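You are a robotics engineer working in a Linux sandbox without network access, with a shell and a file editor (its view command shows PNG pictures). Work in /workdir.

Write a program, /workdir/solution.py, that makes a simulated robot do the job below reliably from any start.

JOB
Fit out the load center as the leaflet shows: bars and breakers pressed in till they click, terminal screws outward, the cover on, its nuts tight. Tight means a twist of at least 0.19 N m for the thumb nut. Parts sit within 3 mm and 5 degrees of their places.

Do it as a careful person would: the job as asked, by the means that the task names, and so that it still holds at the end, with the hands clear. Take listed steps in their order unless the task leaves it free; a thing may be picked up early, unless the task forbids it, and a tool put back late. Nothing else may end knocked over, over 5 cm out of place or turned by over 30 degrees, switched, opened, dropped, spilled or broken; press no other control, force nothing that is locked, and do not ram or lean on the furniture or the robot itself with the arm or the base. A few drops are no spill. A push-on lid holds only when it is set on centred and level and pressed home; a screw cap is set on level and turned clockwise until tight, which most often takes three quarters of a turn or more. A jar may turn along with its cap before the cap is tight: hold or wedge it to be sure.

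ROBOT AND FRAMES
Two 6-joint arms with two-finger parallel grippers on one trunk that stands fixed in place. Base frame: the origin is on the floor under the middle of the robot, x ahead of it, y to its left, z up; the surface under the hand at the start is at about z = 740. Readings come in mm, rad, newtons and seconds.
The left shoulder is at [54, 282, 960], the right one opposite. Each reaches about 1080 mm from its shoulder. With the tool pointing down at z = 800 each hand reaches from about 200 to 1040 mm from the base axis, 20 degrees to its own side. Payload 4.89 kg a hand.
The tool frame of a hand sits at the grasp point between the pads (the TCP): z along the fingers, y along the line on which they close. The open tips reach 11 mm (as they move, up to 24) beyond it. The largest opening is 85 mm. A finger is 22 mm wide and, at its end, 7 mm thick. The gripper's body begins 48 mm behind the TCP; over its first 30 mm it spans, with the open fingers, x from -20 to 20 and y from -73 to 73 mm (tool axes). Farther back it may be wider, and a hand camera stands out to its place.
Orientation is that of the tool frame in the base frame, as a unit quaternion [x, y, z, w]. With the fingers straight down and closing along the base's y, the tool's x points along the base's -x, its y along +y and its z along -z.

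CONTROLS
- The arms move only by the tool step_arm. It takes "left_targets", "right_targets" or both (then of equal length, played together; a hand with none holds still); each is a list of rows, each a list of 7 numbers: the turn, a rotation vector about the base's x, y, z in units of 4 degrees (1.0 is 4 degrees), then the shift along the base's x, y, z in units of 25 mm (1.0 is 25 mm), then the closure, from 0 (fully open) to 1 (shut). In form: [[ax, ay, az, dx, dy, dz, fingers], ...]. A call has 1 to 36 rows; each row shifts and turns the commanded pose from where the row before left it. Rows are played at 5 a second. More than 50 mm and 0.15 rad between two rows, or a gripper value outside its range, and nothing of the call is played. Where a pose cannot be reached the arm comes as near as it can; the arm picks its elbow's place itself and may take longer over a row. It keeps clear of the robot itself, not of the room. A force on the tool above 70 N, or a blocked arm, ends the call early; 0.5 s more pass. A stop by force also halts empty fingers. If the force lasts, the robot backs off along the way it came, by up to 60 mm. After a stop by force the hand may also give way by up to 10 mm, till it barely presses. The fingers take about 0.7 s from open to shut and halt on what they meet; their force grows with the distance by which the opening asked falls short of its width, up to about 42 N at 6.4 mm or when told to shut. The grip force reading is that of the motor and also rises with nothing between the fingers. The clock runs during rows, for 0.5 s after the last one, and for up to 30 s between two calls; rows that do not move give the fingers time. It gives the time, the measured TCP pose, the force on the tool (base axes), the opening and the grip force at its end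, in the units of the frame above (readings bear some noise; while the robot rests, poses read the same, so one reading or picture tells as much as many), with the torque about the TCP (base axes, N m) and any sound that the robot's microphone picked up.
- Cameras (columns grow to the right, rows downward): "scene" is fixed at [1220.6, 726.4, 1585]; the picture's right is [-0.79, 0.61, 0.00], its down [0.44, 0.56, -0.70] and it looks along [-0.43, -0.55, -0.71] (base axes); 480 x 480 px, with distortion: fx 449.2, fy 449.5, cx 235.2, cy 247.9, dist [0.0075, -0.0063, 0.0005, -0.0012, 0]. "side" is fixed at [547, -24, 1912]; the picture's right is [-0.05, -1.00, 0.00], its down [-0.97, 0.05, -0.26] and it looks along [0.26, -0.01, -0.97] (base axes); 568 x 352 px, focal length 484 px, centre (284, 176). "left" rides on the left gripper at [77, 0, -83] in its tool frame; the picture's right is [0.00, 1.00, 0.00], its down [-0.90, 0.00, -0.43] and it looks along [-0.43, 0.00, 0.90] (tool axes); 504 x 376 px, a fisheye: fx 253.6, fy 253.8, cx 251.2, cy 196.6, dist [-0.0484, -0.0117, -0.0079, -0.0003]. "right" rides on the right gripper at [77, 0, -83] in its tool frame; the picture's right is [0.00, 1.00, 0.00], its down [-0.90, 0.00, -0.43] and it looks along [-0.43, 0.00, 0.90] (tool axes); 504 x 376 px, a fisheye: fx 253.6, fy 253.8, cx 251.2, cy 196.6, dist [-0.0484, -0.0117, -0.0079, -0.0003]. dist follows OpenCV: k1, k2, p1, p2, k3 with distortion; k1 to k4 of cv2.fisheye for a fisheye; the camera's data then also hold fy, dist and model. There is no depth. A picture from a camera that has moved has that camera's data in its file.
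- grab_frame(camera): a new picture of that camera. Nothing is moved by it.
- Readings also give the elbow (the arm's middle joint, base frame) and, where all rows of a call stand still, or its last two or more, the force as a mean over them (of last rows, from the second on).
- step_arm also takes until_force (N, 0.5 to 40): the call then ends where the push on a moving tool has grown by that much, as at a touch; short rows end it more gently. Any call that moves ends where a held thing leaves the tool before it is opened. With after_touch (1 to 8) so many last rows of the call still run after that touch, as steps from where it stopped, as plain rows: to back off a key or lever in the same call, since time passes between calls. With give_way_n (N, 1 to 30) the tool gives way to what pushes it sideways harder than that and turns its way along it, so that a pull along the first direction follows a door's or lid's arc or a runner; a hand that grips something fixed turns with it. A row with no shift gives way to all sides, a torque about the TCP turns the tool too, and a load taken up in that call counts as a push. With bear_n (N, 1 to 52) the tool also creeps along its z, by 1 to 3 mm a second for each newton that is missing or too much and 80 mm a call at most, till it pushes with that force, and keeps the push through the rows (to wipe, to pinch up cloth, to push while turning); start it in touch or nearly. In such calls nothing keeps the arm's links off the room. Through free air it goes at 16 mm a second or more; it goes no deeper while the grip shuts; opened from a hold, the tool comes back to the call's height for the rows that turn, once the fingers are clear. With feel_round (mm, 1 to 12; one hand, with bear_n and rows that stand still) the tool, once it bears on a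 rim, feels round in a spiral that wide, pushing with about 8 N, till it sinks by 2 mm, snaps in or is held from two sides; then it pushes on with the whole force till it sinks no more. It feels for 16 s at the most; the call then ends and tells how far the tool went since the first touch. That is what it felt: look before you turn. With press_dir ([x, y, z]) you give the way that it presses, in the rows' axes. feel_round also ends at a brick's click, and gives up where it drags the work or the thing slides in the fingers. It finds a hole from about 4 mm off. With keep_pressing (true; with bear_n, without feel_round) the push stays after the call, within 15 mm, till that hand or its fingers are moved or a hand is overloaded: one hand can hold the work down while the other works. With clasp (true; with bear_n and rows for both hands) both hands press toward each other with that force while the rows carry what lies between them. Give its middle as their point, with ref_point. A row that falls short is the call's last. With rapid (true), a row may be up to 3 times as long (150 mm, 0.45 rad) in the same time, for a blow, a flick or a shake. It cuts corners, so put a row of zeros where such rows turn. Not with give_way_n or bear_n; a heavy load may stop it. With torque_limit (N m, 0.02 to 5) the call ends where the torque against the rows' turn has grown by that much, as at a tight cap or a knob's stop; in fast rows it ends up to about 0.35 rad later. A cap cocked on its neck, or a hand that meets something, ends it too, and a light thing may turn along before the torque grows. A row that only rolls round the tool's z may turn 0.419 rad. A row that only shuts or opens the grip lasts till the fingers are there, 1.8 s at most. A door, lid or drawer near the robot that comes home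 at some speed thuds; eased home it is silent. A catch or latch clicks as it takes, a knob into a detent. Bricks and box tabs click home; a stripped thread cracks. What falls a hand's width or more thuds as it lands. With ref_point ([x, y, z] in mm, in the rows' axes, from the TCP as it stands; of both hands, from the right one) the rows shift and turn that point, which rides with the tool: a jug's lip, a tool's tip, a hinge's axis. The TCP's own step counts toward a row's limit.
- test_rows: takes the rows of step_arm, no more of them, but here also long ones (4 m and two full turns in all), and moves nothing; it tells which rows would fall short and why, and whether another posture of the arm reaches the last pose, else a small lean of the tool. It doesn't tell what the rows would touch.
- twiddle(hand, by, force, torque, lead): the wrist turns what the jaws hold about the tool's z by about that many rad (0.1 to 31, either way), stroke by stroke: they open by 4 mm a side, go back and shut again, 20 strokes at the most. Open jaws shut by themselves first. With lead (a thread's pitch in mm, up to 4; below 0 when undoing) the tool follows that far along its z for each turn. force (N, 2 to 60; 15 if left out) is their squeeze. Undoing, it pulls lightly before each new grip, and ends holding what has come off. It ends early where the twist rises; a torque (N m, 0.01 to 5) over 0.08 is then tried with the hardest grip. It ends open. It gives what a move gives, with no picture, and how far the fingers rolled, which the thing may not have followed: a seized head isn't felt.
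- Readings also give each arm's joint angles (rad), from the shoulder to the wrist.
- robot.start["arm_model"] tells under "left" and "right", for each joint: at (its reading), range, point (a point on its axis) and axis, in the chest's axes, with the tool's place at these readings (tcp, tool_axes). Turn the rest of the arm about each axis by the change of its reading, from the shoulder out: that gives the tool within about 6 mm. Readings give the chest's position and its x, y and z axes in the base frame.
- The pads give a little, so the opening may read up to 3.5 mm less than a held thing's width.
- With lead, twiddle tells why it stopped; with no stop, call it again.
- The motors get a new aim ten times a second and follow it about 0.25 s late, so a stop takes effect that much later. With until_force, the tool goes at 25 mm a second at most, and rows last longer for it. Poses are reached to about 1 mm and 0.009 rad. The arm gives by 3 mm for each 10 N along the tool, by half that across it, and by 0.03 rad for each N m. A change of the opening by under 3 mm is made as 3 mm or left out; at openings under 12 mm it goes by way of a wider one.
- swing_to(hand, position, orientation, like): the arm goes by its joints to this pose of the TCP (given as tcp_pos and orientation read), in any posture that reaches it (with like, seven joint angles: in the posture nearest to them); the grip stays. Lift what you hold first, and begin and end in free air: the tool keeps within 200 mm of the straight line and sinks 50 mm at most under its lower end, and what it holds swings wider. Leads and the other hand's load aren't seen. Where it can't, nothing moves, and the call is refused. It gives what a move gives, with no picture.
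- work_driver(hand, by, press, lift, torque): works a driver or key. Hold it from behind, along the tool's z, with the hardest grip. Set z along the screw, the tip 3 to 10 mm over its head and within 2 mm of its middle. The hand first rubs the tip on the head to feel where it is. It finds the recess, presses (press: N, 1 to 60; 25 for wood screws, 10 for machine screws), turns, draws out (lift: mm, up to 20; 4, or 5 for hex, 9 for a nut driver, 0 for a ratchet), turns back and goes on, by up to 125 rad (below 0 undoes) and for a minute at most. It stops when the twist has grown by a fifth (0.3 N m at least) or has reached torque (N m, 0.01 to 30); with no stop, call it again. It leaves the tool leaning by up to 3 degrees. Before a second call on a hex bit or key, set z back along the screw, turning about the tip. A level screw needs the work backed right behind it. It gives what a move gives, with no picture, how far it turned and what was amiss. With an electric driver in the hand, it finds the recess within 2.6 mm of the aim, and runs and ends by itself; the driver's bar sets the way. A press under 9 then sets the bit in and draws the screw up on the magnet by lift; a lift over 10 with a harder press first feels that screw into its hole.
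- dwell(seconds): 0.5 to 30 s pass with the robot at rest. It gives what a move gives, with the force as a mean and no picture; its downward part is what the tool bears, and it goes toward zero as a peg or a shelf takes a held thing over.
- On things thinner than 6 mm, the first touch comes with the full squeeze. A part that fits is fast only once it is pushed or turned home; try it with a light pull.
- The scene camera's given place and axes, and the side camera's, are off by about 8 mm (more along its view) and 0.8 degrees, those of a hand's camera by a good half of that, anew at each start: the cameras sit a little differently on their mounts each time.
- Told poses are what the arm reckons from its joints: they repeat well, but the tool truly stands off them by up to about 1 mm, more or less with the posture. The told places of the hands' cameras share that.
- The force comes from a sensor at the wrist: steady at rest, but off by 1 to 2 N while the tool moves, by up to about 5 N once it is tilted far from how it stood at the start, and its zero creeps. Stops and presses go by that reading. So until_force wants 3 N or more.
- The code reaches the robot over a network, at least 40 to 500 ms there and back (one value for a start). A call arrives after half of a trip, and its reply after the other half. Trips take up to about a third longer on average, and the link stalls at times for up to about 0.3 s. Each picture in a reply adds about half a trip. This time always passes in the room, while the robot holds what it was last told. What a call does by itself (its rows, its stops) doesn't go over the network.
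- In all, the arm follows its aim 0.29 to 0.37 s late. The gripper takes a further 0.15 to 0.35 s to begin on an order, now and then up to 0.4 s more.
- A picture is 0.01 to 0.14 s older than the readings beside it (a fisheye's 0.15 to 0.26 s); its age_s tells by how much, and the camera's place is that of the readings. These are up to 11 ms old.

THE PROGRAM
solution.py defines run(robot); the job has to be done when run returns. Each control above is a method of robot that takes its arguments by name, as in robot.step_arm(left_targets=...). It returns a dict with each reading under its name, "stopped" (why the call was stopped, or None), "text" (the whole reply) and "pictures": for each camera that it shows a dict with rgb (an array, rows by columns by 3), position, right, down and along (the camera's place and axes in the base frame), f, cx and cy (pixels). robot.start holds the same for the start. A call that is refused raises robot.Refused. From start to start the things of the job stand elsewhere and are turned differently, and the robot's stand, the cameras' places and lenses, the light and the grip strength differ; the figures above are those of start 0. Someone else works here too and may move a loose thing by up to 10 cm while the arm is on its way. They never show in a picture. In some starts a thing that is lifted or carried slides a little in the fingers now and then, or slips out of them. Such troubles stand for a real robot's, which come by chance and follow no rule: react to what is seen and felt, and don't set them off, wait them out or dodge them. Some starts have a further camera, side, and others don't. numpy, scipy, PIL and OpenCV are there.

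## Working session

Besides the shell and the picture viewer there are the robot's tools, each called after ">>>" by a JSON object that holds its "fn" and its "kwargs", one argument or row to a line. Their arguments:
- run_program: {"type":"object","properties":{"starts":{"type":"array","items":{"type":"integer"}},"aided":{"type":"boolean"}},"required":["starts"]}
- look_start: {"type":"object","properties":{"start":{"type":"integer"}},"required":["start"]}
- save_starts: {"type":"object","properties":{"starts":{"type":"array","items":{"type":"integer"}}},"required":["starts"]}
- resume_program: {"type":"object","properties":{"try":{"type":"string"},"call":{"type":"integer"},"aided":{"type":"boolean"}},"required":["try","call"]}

Start 0 reads:
time_s: 0.0
left_tcp_pos: [660.5, 258.5, 1050.4]
left_orientation: [0.0, 1.0, 0.0, 0.0]
left_contact_force: [0.0, 0.0, 0.0]
left_moment: [0.0, 0.0, 0.0]
left_opening: 85.1
left_grip_force: 0.0
left_joint angles: [0.045, 0.291, 0.0, 1.471, 1.763, 1.571, 0.045]
left_elbow: [182.0, 406.9, 1367.0]
right_tcp_pos: [618.6, -289.2, 1040.9]
right_orientation: [0.0, 1.0, 0.0, 0.0]
right_contact_force: [0.0, 0.0, 0.0]
right_moment: [0.0, 0.0, 0.0]
right_opening: 85.1
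right_grip_force: 0.0
right_joint angles: [-0.005, 0.183, 0.0, 1.632, 1.815, 1.571, -0.007]
right_elbow: [138.0, -413.1, 1378.0]
chest position: [-0.2, -0.1, 960.0]
chest axes: [[1.0, -0.0002, 0.0], [0.0002, 1.0, 0.0], [0.0, 0.0, 1.0]]
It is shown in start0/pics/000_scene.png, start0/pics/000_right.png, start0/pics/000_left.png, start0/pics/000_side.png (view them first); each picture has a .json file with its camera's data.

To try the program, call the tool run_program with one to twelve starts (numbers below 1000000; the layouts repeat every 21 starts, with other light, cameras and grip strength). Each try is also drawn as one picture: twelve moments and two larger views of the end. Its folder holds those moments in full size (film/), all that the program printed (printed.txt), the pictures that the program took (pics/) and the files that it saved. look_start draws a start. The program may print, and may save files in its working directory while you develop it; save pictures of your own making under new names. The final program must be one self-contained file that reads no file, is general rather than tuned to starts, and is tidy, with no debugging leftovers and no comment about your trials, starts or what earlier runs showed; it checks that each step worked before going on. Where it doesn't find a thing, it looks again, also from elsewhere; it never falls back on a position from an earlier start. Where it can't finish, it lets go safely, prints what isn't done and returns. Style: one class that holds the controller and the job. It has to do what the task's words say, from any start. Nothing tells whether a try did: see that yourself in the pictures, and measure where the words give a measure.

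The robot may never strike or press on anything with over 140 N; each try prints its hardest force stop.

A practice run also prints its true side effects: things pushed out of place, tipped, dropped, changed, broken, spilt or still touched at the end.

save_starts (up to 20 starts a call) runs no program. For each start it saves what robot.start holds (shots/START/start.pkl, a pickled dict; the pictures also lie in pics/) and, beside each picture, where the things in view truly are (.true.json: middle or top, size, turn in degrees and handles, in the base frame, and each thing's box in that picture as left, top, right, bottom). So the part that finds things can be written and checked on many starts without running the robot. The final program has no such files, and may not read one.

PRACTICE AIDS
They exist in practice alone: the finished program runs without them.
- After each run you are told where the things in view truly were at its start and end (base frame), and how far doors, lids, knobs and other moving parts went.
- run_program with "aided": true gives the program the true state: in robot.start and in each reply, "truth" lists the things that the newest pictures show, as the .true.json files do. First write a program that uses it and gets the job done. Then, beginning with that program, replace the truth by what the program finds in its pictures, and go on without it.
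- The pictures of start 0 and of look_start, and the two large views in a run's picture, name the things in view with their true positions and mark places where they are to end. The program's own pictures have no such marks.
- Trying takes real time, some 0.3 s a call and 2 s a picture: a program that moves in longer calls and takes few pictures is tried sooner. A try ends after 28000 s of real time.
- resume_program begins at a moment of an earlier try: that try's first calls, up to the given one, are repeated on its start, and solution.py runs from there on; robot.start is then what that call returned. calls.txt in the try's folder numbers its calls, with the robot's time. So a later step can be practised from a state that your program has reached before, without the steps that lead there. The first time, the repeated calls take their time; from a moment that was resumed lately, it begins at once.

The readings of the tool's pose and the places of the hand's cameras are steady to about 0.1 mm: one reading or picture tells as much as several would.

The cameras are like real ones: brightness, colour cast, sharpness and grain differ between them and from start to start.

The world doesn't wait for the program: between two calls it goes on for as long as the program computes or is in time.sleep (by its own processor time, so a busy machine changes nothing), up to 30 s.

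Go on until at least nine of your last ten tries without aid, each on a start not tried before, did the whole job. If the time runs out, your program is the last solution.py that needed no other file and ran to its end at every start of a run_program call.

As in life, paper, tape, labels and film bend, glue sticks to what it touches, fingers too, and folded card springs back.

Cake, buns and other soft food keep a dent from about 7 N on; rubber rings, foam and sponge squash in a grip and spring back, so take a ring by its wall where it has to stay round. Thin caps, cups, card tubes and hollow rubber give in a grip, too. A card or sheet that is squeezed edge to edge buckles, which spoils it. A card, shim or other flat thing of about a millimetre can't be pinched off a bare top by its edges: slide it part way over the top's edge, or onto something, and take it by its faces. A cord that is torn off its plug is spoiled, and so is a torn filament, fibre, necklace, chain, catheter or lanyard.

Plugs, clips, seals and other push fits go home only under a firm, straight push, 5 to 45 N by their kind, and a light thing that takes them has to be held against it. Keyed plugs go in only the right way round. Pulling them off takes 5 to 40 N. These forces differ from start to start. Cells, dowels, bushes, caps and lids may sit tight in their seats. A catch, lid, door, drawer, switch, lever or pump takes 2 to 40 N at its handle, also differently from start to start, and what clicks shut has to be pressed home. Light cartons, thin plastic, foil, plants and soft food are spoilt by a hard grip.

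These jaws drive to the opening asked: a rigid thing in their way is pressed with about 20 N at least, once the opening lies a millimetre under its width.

```bash
cd /workdir && ls -laR . | head -50 && cat start0/pics/*.json && nproc && free -g && python3 -c "import numpy, scipy, cv2, PIL; print(numpy.__version__, scipy.__version__, cv2.__version__, PIL.__version__)"
```

```text
.:
total 16
drwxr-xr-x  4 agent agent 4096 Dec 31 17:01 .
drwxr-xr-x 22 root  root  4096 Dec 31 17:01 ..
drwxr-xr-x  2 agent agent 4096 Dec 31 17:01 pics
drwxr-xr-x  3 agent agent 4096 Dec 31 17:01 start0

./pics:
total 8
drwxr-xr-x 2 agent agent 4096 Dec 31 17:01 .
drwxr-xr-x 4 agent agent 4096 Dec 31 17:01 ..

./start0:
total 12
drwxr-xr-x 3 agent agent 4096 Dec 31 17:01 .
drwxr-xr-x 4 agent agent 4096 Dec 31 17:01 ..
drwxr-xr-x 2 agent agent 4096 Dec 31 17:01 pics

./start0/pics:
total 1360
drwxr-xr-x 2 agent agent   4096 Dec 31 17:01 .
drwxr-xr-x 3 agent agent   4096 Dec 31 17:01 ..
-rw-r--r-- 1 agent agent    274 Jan  1  1970 000_left.json
-rw-r--r-- 1 agent agent 314577 Jan  1  1970 000_left.png
-rw-r--r-- 1 agent agent    270 Jan  1  1970 000_right.json
-rw-r--r-- 1 agent agent 271301 Jan  1  1970 000_right.png
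-rw-r--r-- 1 agent agent    275 Jan  1  1970 000_scene.json
-rw-r--r-- 1 agent agent 415519 Jan  1  1970 000_scene.png
-rw-r--r-- 1 agent agent    197 Jan  1  1970 000_side.json
-rw-r--r-- 1 agent agent 360019 Jan  1  1970 000_side.png
{"position": [583.8, 258.1, 1132.3], "right": [-0.0005, 1.0, -0.0007], "down": [0.9025, 0.0007, 0.4307], "along": [0.4307, -0.0004, -0.9025], "f": 253.6, "cx": 251.2, "cy": 196.6, "fy": 253.8, "dist": [-0.0484, -0.0117, -0.0079, -0.0003], "model": "fisheye", "age_s": 0.202}{"position": [541.5, -288.2, 1123.5], "right": [-0.0013, 1.0, -0.0005], "down": [0.9029, 0.0014, 0.43], "along": [0.43, 0.0001, -0.9029], "f": 253.6, "cx": 251.2, "cy": 196.6, "fy": 253.8, "dist": [-0.0484, -0.0117, -0.0079, -0.0003], "model": "fisheye", "age_s": 0.205}{"position": [1220.6, 726.4, 1585.0], "right": [-0.7885, 0.615, 0.0], "down": [0.4395, 0.5635, -0.6995], "along": [-0.4302, -0.5515, -0.7147], "f": 449.2, "cx": 235.2, "cy": 247.9, "fy": 449.5, "dist": [0.0075, -0.0063, 0.0005, -0.0012, 0], "model": "radial", "age_s": 0.074}{"position": [547.0, -24.0, 1912.0], "right": [-0.0536, -0.9986, 0.0], "down": [-0.9653, 0.0518, -0.2559], "along": [0.2556, -0.0137, -0.9667], "f": 483.6, "cx": 284.0, "cy": 176.0, "age_s": 0.103}2
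               total        used        free      shared  buff/cache   available
Mem:               3           0           3           0           0           3
Swap:              0           0           0
2.3.5 1.16.1 4.12.0 12.3.0
```

View /workdir/start0/pics/000_scene.png

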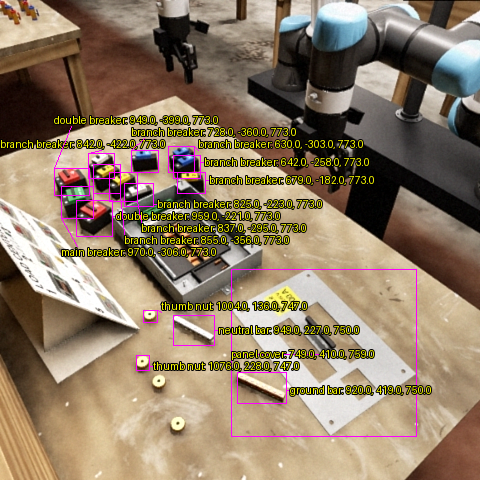

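View /workdir/start0/pics/000_right.png

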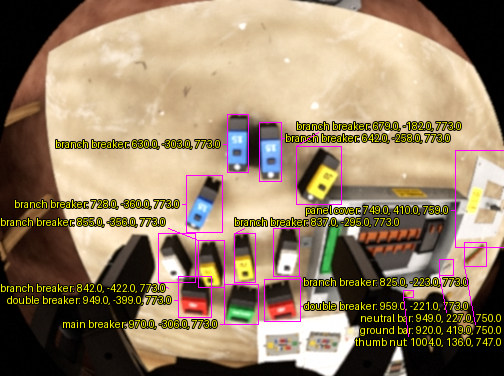

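View /workdir/start0/pics/000_left.png

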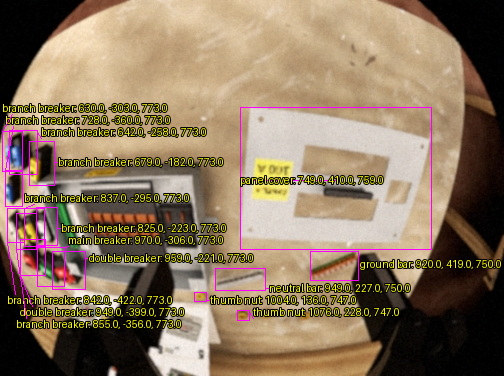

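View /workdir/start0/pics/000_side.png

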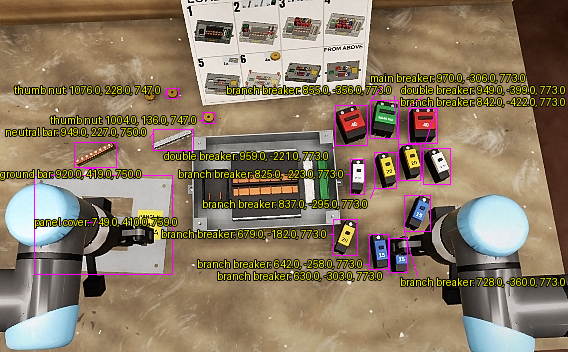

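>>> {"fn": "save_starts", "kwargs": {
  "starts": [0,1,2,3,4,5,6,7,8,9,10,11,12,13,14,15,16,17,18,19]
}}

```text
shots/0: start.pkl, pics/000_scene.true.json, pics/000_right.true.json, pics/000_left.true.json, pics/000_side.true.json
shots/1: start.pkl, pics/000_scene.true.json, pics/000_right.true.json, pics/000_left.true.json, pics/000_side.true.json
shots/2: start.pkl, pics/000_scene.true.json, pics/000_right.true.json, pics/000_left.true.json, pics/000_side.true.json
shots/3: start.pkl, pics/000_scene.true.json, pics/000_right.true.json, pics/000_left.true.json, pics/000_side.true.json
shots/4: start.pkl, pics/000_scene.true.json, pics/000_right.true.json, pics/000_left.true.json, pics/000_side.true.json
shots/5: start.pkl, pics/000_scene.true.json, pics/000_right.true.json, pics/000_left.true.json, pics/000_side.true.json
shots/6: start.pkl, pics/000_scene.true.json, pics/000_right.true.json, pics/000_left.true.json, pics/000_side.true.json
shots/7: start.pkl, pics/000_scene.true.json, pics/000_right.true.json, pics/000_left.true.json, pics/000_side.true.json
shots/8: start.pkl, pics/000_scene.true.json, pics/000_right.true.json, pics/000_left.true.json, pics/000_side.true.json
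shots/9: start.pkl, pics/000_scene.true.json, pics/000_right.true.json, pics/000_left.true.json, pics/000_side.true.json
shots/10: start.pkl, pics/000_scene.true.json, pics/000_right.true.json, pics/000_left.true.json, pics/000_side.true.json
shots/11: start.pkl, pics/000_scene.true.json, pics/000_right.true.json, pics/000_left.true.json, pics/000_side.true.json
shots/12: start.pkl, pics/000_scene.true.json, pics/000_right.true.json, pics/000_left.true.json, pics/000_side.true.json
shots/13: start.pkl, pics/000_scene.true.json, pics/000_right.true.json, pics/000_left.true.json, pics/000_side.true.json
shots/14: start.pkl, pics/000_scene.true.json, pics/000_right.true.json, pics/000_left.true.json, pics/000_side.true.json
shots/15: start.pkl, pics/000_scene.true.json, pics/000_right.true.json, pics/000_left.true.json, pics/000_side.true.json
shots/16: start.pkl, pics/000_scene.true.json, pics/000_right.true.json, pics/000_left.true.json, pics/000_side.true.json
shots/17: start.pkl, pics/000_scene.true.json, pics/000_right.true.json, pics/000_left.true.json, pics/000_side.true.json
shots/18: start.pkl, pics/000_scene.true.json, pics/000_right.true.json, pics/000_left.true.json, pics/000_side.true.json
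shots/19: start.pkl, pics/000_scene.true.json, pics/000_right.true.json, pics/000_left.true.json, pics/000_side.true.json
```

```bash
cd /workdir && ls -R shots/0 && cat shots/0/pics/000_side.true.json && echo && cat shots/0/pics/000_scene.true.json && python3 -c "
import pickle
s=pickle.load(open('shots/0/start.pkl','rb'))
for k,v in s.items():
    if k=='pictures':
        for c,p in v.items(): print(c,{a:(b if a!='rgb' else b.shape) for a,b in p.items()})
    else: print(k,':',v)
"
```

```text
shots/0:
pics
start.pkl

shots/0/pics:
000_left.json
000_left.png
000_left.true.json
000_right.json
000_right.png
000_right.true.json
000_scene.json
000_scene.png
000_scene.true.json
000_side.json
000_side.png
000_side.true.json
{"time_s": 0.0, "things": [{"name": "panel cover", "centre": [749.0, 410.0, 759.0], "size": [340.0, 230.0, 38.0], "yaw": -95.0, "tilt": 0, "foot_top_z": [740.0, 778.0], "box": [34, 175, 172, 274]}, {"name": "double breaker", "centre": [959.0, -221.0, 773.0], "size": [51.0, 76.0, 66.0], "yaw": -74.0, "tilt": 0, "foot_top_z": [740.0, 806.0], "box": [335, 105, 367, 145]}, {"name": "branch breaker", "centre": [837.0, -295.0, 773.0], "size": [25.0, 76.0, 66.0], "yaw": -81.0, "tilt": 0, "foot_top_z": [740.0, 806.0], "box": [374, 152, 396, 188]}, {"name": "branch breaker", "centre": [642.0, -258.0, 773.0], "size": [25.0, 76.0, 66.0], "yaw": -87.0, "tilt": 0, "foot_top_z": [740.0, 806.0], "box": [369, 234, 388, 269]}, {"name": "branch breaker", "centre": [842.0, -422.0, 773.0], "size": [25.0, 76.0, 66.0], "yaw": -73.0, "tilt": 0, "foot_top_z": [740.0, 806.0], "box": [423, 148, 450, 184]}, {"name": "branch breaker", "centre": [679.0, -182.0, 773.0], "size": [25.0, 76.0, 66.0], "yaw": -116.0, "tilt": 0, "foot_top_z": [740.0, 806.0], "box": [333, 219, 357, 255]},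 {"name": "branch breaker", "centre": [728.0, -360.0, 773.0], "size": [25.0, 76.0, 66.0], "yaw": -118.0, "tilt": 0, "foot_top_z": [740.0, 806.0], "box": [404, 195, 430, 231]}, {"name": "branch breaker", "centre": [825.0, -223.0, 773.0], "size": [25.0, 76.0, 66.0], "yaw": -97.0, "tilt": 0, "foot_top_z": [740.0, 806.0], "box": [350, 159, 364, 194]}, {"name": "double breaker", "centre": [949.0, -399.0, 773.0], "size": [51.0, 76.0, 66.0], "yaw": -92.0, "tilt": 0, "foot_top_z": [740.0, 806.0], "box": [408, 108, 437, 143]}, {"name": "branch breaker", "centre": [630.0, -303.0, 773.0], "size": [25.0, 76.0, 66.0], "yaw": -91.0, "tilt": 0, "foot_top_z": [740.0, 806.0], "box": [389, 238, 407, 272]}, {"name": "branch breaker", "centre": [855.0, -356.0, 773.0], "size": [25.0, 76.0, 66.0], "yaw": -81.0, "tilt": 0, "foot_top_z": [740.0, 806.0], "box": [398, 144, 420, 180]}, {"name": "main breaker", "centre": [970.0, -306.0, 773.0], "size": [51.0, 76.0, 66.0], "yaw": -105.0, "tilt": 0, "foot_top_z": [740.0, 806.0], "box": [370, 100, 398, 138]}, {"name": "neutral bar", "centre": [949.0, 227.0, 750.0], "size": [12.0, 100.0, 21.0], "yaw": 21.0, "tilt": 0, "foot_top_z": [740.0, 761.0], "box": [153, 129, 193, 150]}, {"name": "ground bar", "centre": [920.0, 419.0, 750.0], "size": [12.0, 100.0, 21.0], "yaw": 25.0, "tilt": 0, "foot_top_z": [740.0, 761.0], "box": [74, 142, 116, 167]}, {"name": "thumb nut", "centre": [1004.0, 136.0, 747.0], "size": [26.0, 26.0, 14.0], "yaw": -85.0, "tilt": 0, "foot_top_z": [740.0, 754.0], "box": [203, 112, 214, 123]}, {"name": "thumb nut", "centre": [1076.0, 228.0, 747.0], "size": [26.0, 26.0, 14.0], "yaw": -71.0, "tilt": 0, "foot_top_z": [740.0, 754.0], "box": [167, 88, 178, 98]}]}
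{"time_s": 0.0, "things": [{"name": "panel cover", "centre": [749.0, 410.0, 759.0], "size": [340.0, 230.0, 38.0], "yaw": -95.0, "tilt": 0, "foot_top_z": [740.0, 778.0], "box": [231, 269, 416, 436]}, {"name": "double breaker", "centre": [959.0, -221.0, 773.0], "size": [51.0, 76.0, 66.0], "yaw": -74.0, "tilt": 0, "foot_top_z": [740.0, 806.0], "box": [76, 200, 112, 236]}, {"name": "branch breaker", "centre": [837.0, -295.0, 773.0], "size": [25.0, 76.0, 66.0], "yaw": -81.0, "tilt": 0, "foot_top_z": [740.0, 806.0], "box": [109, 172, 137, 201]}, {"name": "branch breaker", "centre": [642.0, -258.0, 773.0], "size": [25.0, 76.0, 66.0], "yaw": -87.0, "tilt": 0, "foot_top_z": [740.0, 806.0], "box": [173, 155, 200, 178]}, {"name": "branch breaker", "centre": [842.0, -422.0, 773.0], "size": [25.0, 76.0, 66.0], "yaw": -73.0, "tilt": 0, "foot_top_z": [740.0, 806.0], "box": [88, 153, 114, 178]}, {"name": "branch breaker", "centre": [679.0, -182.0, 773.0], "size": [25.0, 76.0, 66.0], "yaw": -116.0, "tilt": 0, "foot_top_z": [740.0, 806.0], "box": [177, 172, 205, 193]}, {"name": "branch breaker", "centre": [728.0, -360.0, 773.0], "size": [25.0, 76.0, 66.0], "yaw": -118.0, "tilt": 0, "foot_top_z": [740.0, 806.0], "box": [131, 150, 158, 172]}, {"name": "branch breaker", "centre": [825.0, -223.0, 773.0], "size": [25.0, 76.0, 66.0], "yaw": -97.0, "tilt": 0, "foot_top_z": [740.0, 806.0], "box": [124, 183, 153, 206]}, {"name": "double breaker", "centre": [949.0, -399.0, 773.0], "size": [51.0, 76.0, 66.0], "yaw": -92.0, "tilt": 0, "foot_top_z": [740.0, 806.0], "box": [54, 168, 89, 195]}, {"name": "branch breaker", "centre": [630.0, -303.0, 773.0], "size": [25.0, 76.0, 66.0], "yaw": -91.0, "tilt": 0, "foot_top_z": [740.0, 806.0], "box": [168, 146, 194, 172]}, {"name": "branch breaker", "centre": [855.0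, -356.0, 773.0], "size": [25.0, 76.0, 66.0], "yaw": -81.0, "tilt": 0, "foot_top_z": [740.0, 806.0], "box": [93, 164, 120, 193]}, {"name": "main breaker", "centre": [970.0, -306.0, 773.0], "size": [51.0, 76.0, 66.0], "yaw": -105.0, "tilt": 0, "foot_top_z": [740.0, 806.0], "box": [61, 186, 93, 218]}, {"name": "neutral bar", "centre": [949.0, 227.0, 750.0], "size": [12.0, 100.0, 21.0], "yaw": 21.0, "tilt": 0, "foot_top_z": [740.0, 761.0], "box": [173, 315, 214, 345]}, {"name": "ground bar", "centre": [920.0, 419.0, 750.0], "size": [12.0, 100.0, 21.0], "yaw": 25.0, "tilt": 0, "foot_top_z": [740.0, 761.0], "box": [237, 372, 286, 403]}, {"name": "thumb nut", "centre": [1004.0, 136.0, 747.0], "size": [26.0, 26.0, 14.0], "yaw": -85.0, "tilt": 0, "foot_top_z": [740.0, 754.0], "box": [143, 310, 157, 322]}, {"name": "thumb nut", "centre": [1076.0, 228.0, 747.0], "size": [26.0, 26.0, 14.0], "yaw": -71.0, "tilt": 0, "foot_top_z": [740.0, 754.0], "box": [136, 355, 149, 370]}]}stopped : None
text : time_s: 0.0
left_tcp_pos: [660.5, 258.5, 1050.4]
left_orientation: [0.0, 1.0, 0.0, 0.0]
left_contact_force: [0.0, 0.0, 0.0]
left_moment: [0.0, 0.0, 0.0]
left_opening: 85.1
left_grip_force: 0.0
left_joint angles: [0.045, 0.291, 0.0, 1.471, 1.763, 1.571, 0.045]
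left_elbow: [182.0, 406.9, 1367.0]
right_tcp_pos: [618.6, -289.2, 1040.9]
right_orientation: [0.0, 1.0, 0.0, 0.0]
right_contact_force: [0.0, 0.0, 0.0]
right_moment: [0.0, 0.0, 0.0]
right_opening: 85.1
right_grip_force: 0.0
right_joint angles: [-0.005, 0.183, 0.0, 1.632, 1.815, 1.571, -0.007]
right_elbow: [138.0, -413.1, 1378.0]
chest position: [-0.2, -0.1, 960.0]
chest axes: [[1.0, -0.0002, 0.0], [0.0002, 1.0, 0.0], [0.0, 0.0, 1.0]]
time_s : 0.0
left_tcp_pos : [660.5, 258.5, 1050.4]
left_orientation : [0.0, 1.0, 0.0, 0.0]
left_contact_force : [0.0, 0.0, 0.0]
left_moment : [0.0, 0.0, 0.0]
left_opening : 85.1
left_grip_force : 0.0
left_joint angles : [0.045, 0.291, 0.0, 1.471, 1.763, 1.571, 0.045]
left_elbow : [182.0, 406.9, 1367.0]
right_tcp_pos : [618.6, -289.2, 1040.9]
right_orientation : [0.0, 1.0, 0.0, 0.0]
right_contact_force : [0.0, 0.0, 0.0]
right_moment : [0.0, 0.0, 0.0]
right_opening : 85.1
right_grip_force : 0.0
right_joint angles : [-0.005, 0.183, 0.0, 1.632, 1.815, 1.571, -0.007]
right_elbow : [138.0, -413.1, 1378.0]
chest position : [-0.2, -0.1, 960.0]
chest axes : [[1.0, -0.0002, 0.0], [0.0002, 1.0, 0.0], [0.0, 0.0, 1.0]]
scene {'position': array([1220.6,  726.4, 1585. ]), 'right': array([-0.7885,  0.615 ,  0.    ]), 'down': array([ 0.4395,  0.5635, -0.6995]), 'along': array([-0.4302, -0.5515, -0.7147]), 'f': 449.2, 'cx': 235.2, 'cy': 247.9, 'fy': 449.5, 'dist': array([ 0.0075, -0.0063,  0.0005, -0.0012,  0.    ]), 'model': 'radial', 'age_s': 0.074, 'rgb': (480, 480, 3)}
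right {'position': array([ 541.5, -288.2, 1123.5]), 'right': array([-1.3e-03,  1.0e+00, -5.0e-04]), 'down': array([0.9029, 0.0014, 0.43  ]), 'along': array([ 4.300e-01,  1.000e-04, -9.029e-01]), 'f': 253.6, 'cx': 251.2, 'cy': 196.6, 'fy': 253.8, 'dist': array([-0.0484, -0.0117, -0.0079, -0.0003]), 'model': 'fisheye', 'age_s': 0.205, 'rgb': (376, 504, 3)}
left {'position': array([ 583.8,  258.1, 1132.3]), 'right': array([-5.e-04,  1.e+00, -7.e-04]), 'down': array([9.025e-01, 7.000e-04, 4.307e-01]), 'along': array([ 4.307e-01, -4.000e-04, -9.025e-01]), 'f': 253.6, 'cx': 251.2, 'cy': 196.6, 'fy': 253.8, 'dist': array([-0.0484, -0.0117, -0.0079, -0.0003]), 'model': 'fisheye', 'age_s': 0.202, 'rgb': (376, 504, 3)}
side {'position': array([ 547.,  -24., 1912.]), 'right': array([-0.0536, -0.9986,  0.    ]), 'down': array([-0.9653,  0.0518, -0.2559]), 'along': array([ 0.2556, -0.0137, -0.9667]), 'f': 483.6, 'cx': 284.0, 'cy': 176.0, 'age_s': 0.103, 'rgb': (352, 568, 3)}
arm_model : {'left': {'at': [0.0452, 0.29147, 0.0, 1.47096, 1.76261, 1.57062, 0.04503], 'range': [[-2.96706, 2.96706], [-1.65806, 1.95477], [0.0, 0.0], [0.03491, 2.86234], [-1.15192, 4.76475], [-2.96706, 2.96706], [-3.05433, 3.05433]], 'point': [[60.0, 420.0, 0.0], [53.8, 282.1, 0.0], [53.8, 282.1, 0.0], [181.7, 407.5, 407.1], [566.1, 390.1, 332.4], [560.4, 263.3, 332.4], [660.3, 258.7, 232.5]], 'axis': [[0.0, 0.0, -1.0], [0.0451, 0.999, 0.0], [0.0, 0.0, 0.0], [0.0451, 0.999, 0.0], [-0.0451, -0.999, 0.0], [0.999, -0.0451, 0.0003], [-0.0003, 0.0001, 1.0]], 'slides': [False, False, False, False, False, False, False], 'tcp': [660.4, 258.7, 90.4], 'tool_axes': [[-1.0, 0.0002, -0.0003], [0.0002, 1.0, -0.0001], [0.0003, -0.0001, -1.0]]}, 'right': {'at': [-0.00541, 0.18378, 0.0, 1.63136, 1.81479, 1.57097, -0.00628], 'range':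 [[-2.96706, 2.96706], [-1.65806, 1.95477], [0.0, 0.0], [0.03491, 2.86234], [-1.15192, 4.76475], [-2.96706, 2.96706], [-3.05433, 3.05433]], 'point': [[60.0, -420.0, 0.0], [60.7, -282.0, 0.0], [60.7, -282.0, 0.0], [137.7, -413.4, 417.8], [518.1, -415.5, 323.0], [518.7, -288.5, 323.0], [618.7, -289.0, 223.0]], 'axis': [[0.0, 0.0, 1.0], [0.0054, 1.0, 0.0], [0.0, 0.0, 0.0], [0.0054, 1.0, 0.0], [-0.0054, -1.0, 0.0], [-1.0, 0.0054, 0.0002], [-0.0002, -0.0001, -1.0]], 'slides': [False, False, False, False, False, False, False], 'tcp': [618.7, -289.0, 81.0], 'tool_axes': [[-1.0, -0.0009, 0.0002], [-0.0009, 1.0, -0.0001], [-0.0002, -0.0001, -1.0]]}}
```

```bash
cd /workdir && mkdir -p tmp && cat > tools.py <<'EOF'
import numpy as np, cv2, pickle, json, os, glob
from PIL import Image
def montage(files, out, cols=3, scale=1.0, labels=None):
    ims=[cv2.imread(f) if isinstance(f,str) else f for f in files]
    h=max(i.shape[0] for i in ims); w=max(i.shape[1] for i in ims)
    rows=(len(ims)+cols-1)//cols
    M=np.zeros((rows*h,cols*w,3),np.uint8)
    for k,i in enumerate(ims):
        r,c=divmod(k,cols)
        M[r*h:r*h+i.shape[0],c*w:c*w+i.shape[1]]=i
        if labels: cv2.putText(M,str(labels[k]),(c*w+4,r*h+16),cv2.FONT_HERSHEY_SIMPLEX,0.55,(0,255,0),2)
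    if scale!=1: M=cv2.resize(M,None,fx=scale,fy=scale,interpolation=cv2.INTER_CUBIC if scale>1 else cv2.INTER_AREA)
    cv2.imwrite(out,M)
EOF
python3 -c "
from tools import *
montage(['shots/%d/pics/000_side.png'%i for i in range(12)],'tmp/m1.png',3,1,labels=list(range(12)))
montage(['shots/0/pics/000_side.png'],'tmp/m2.png',1,3)
"

```

```text
(no output)
```

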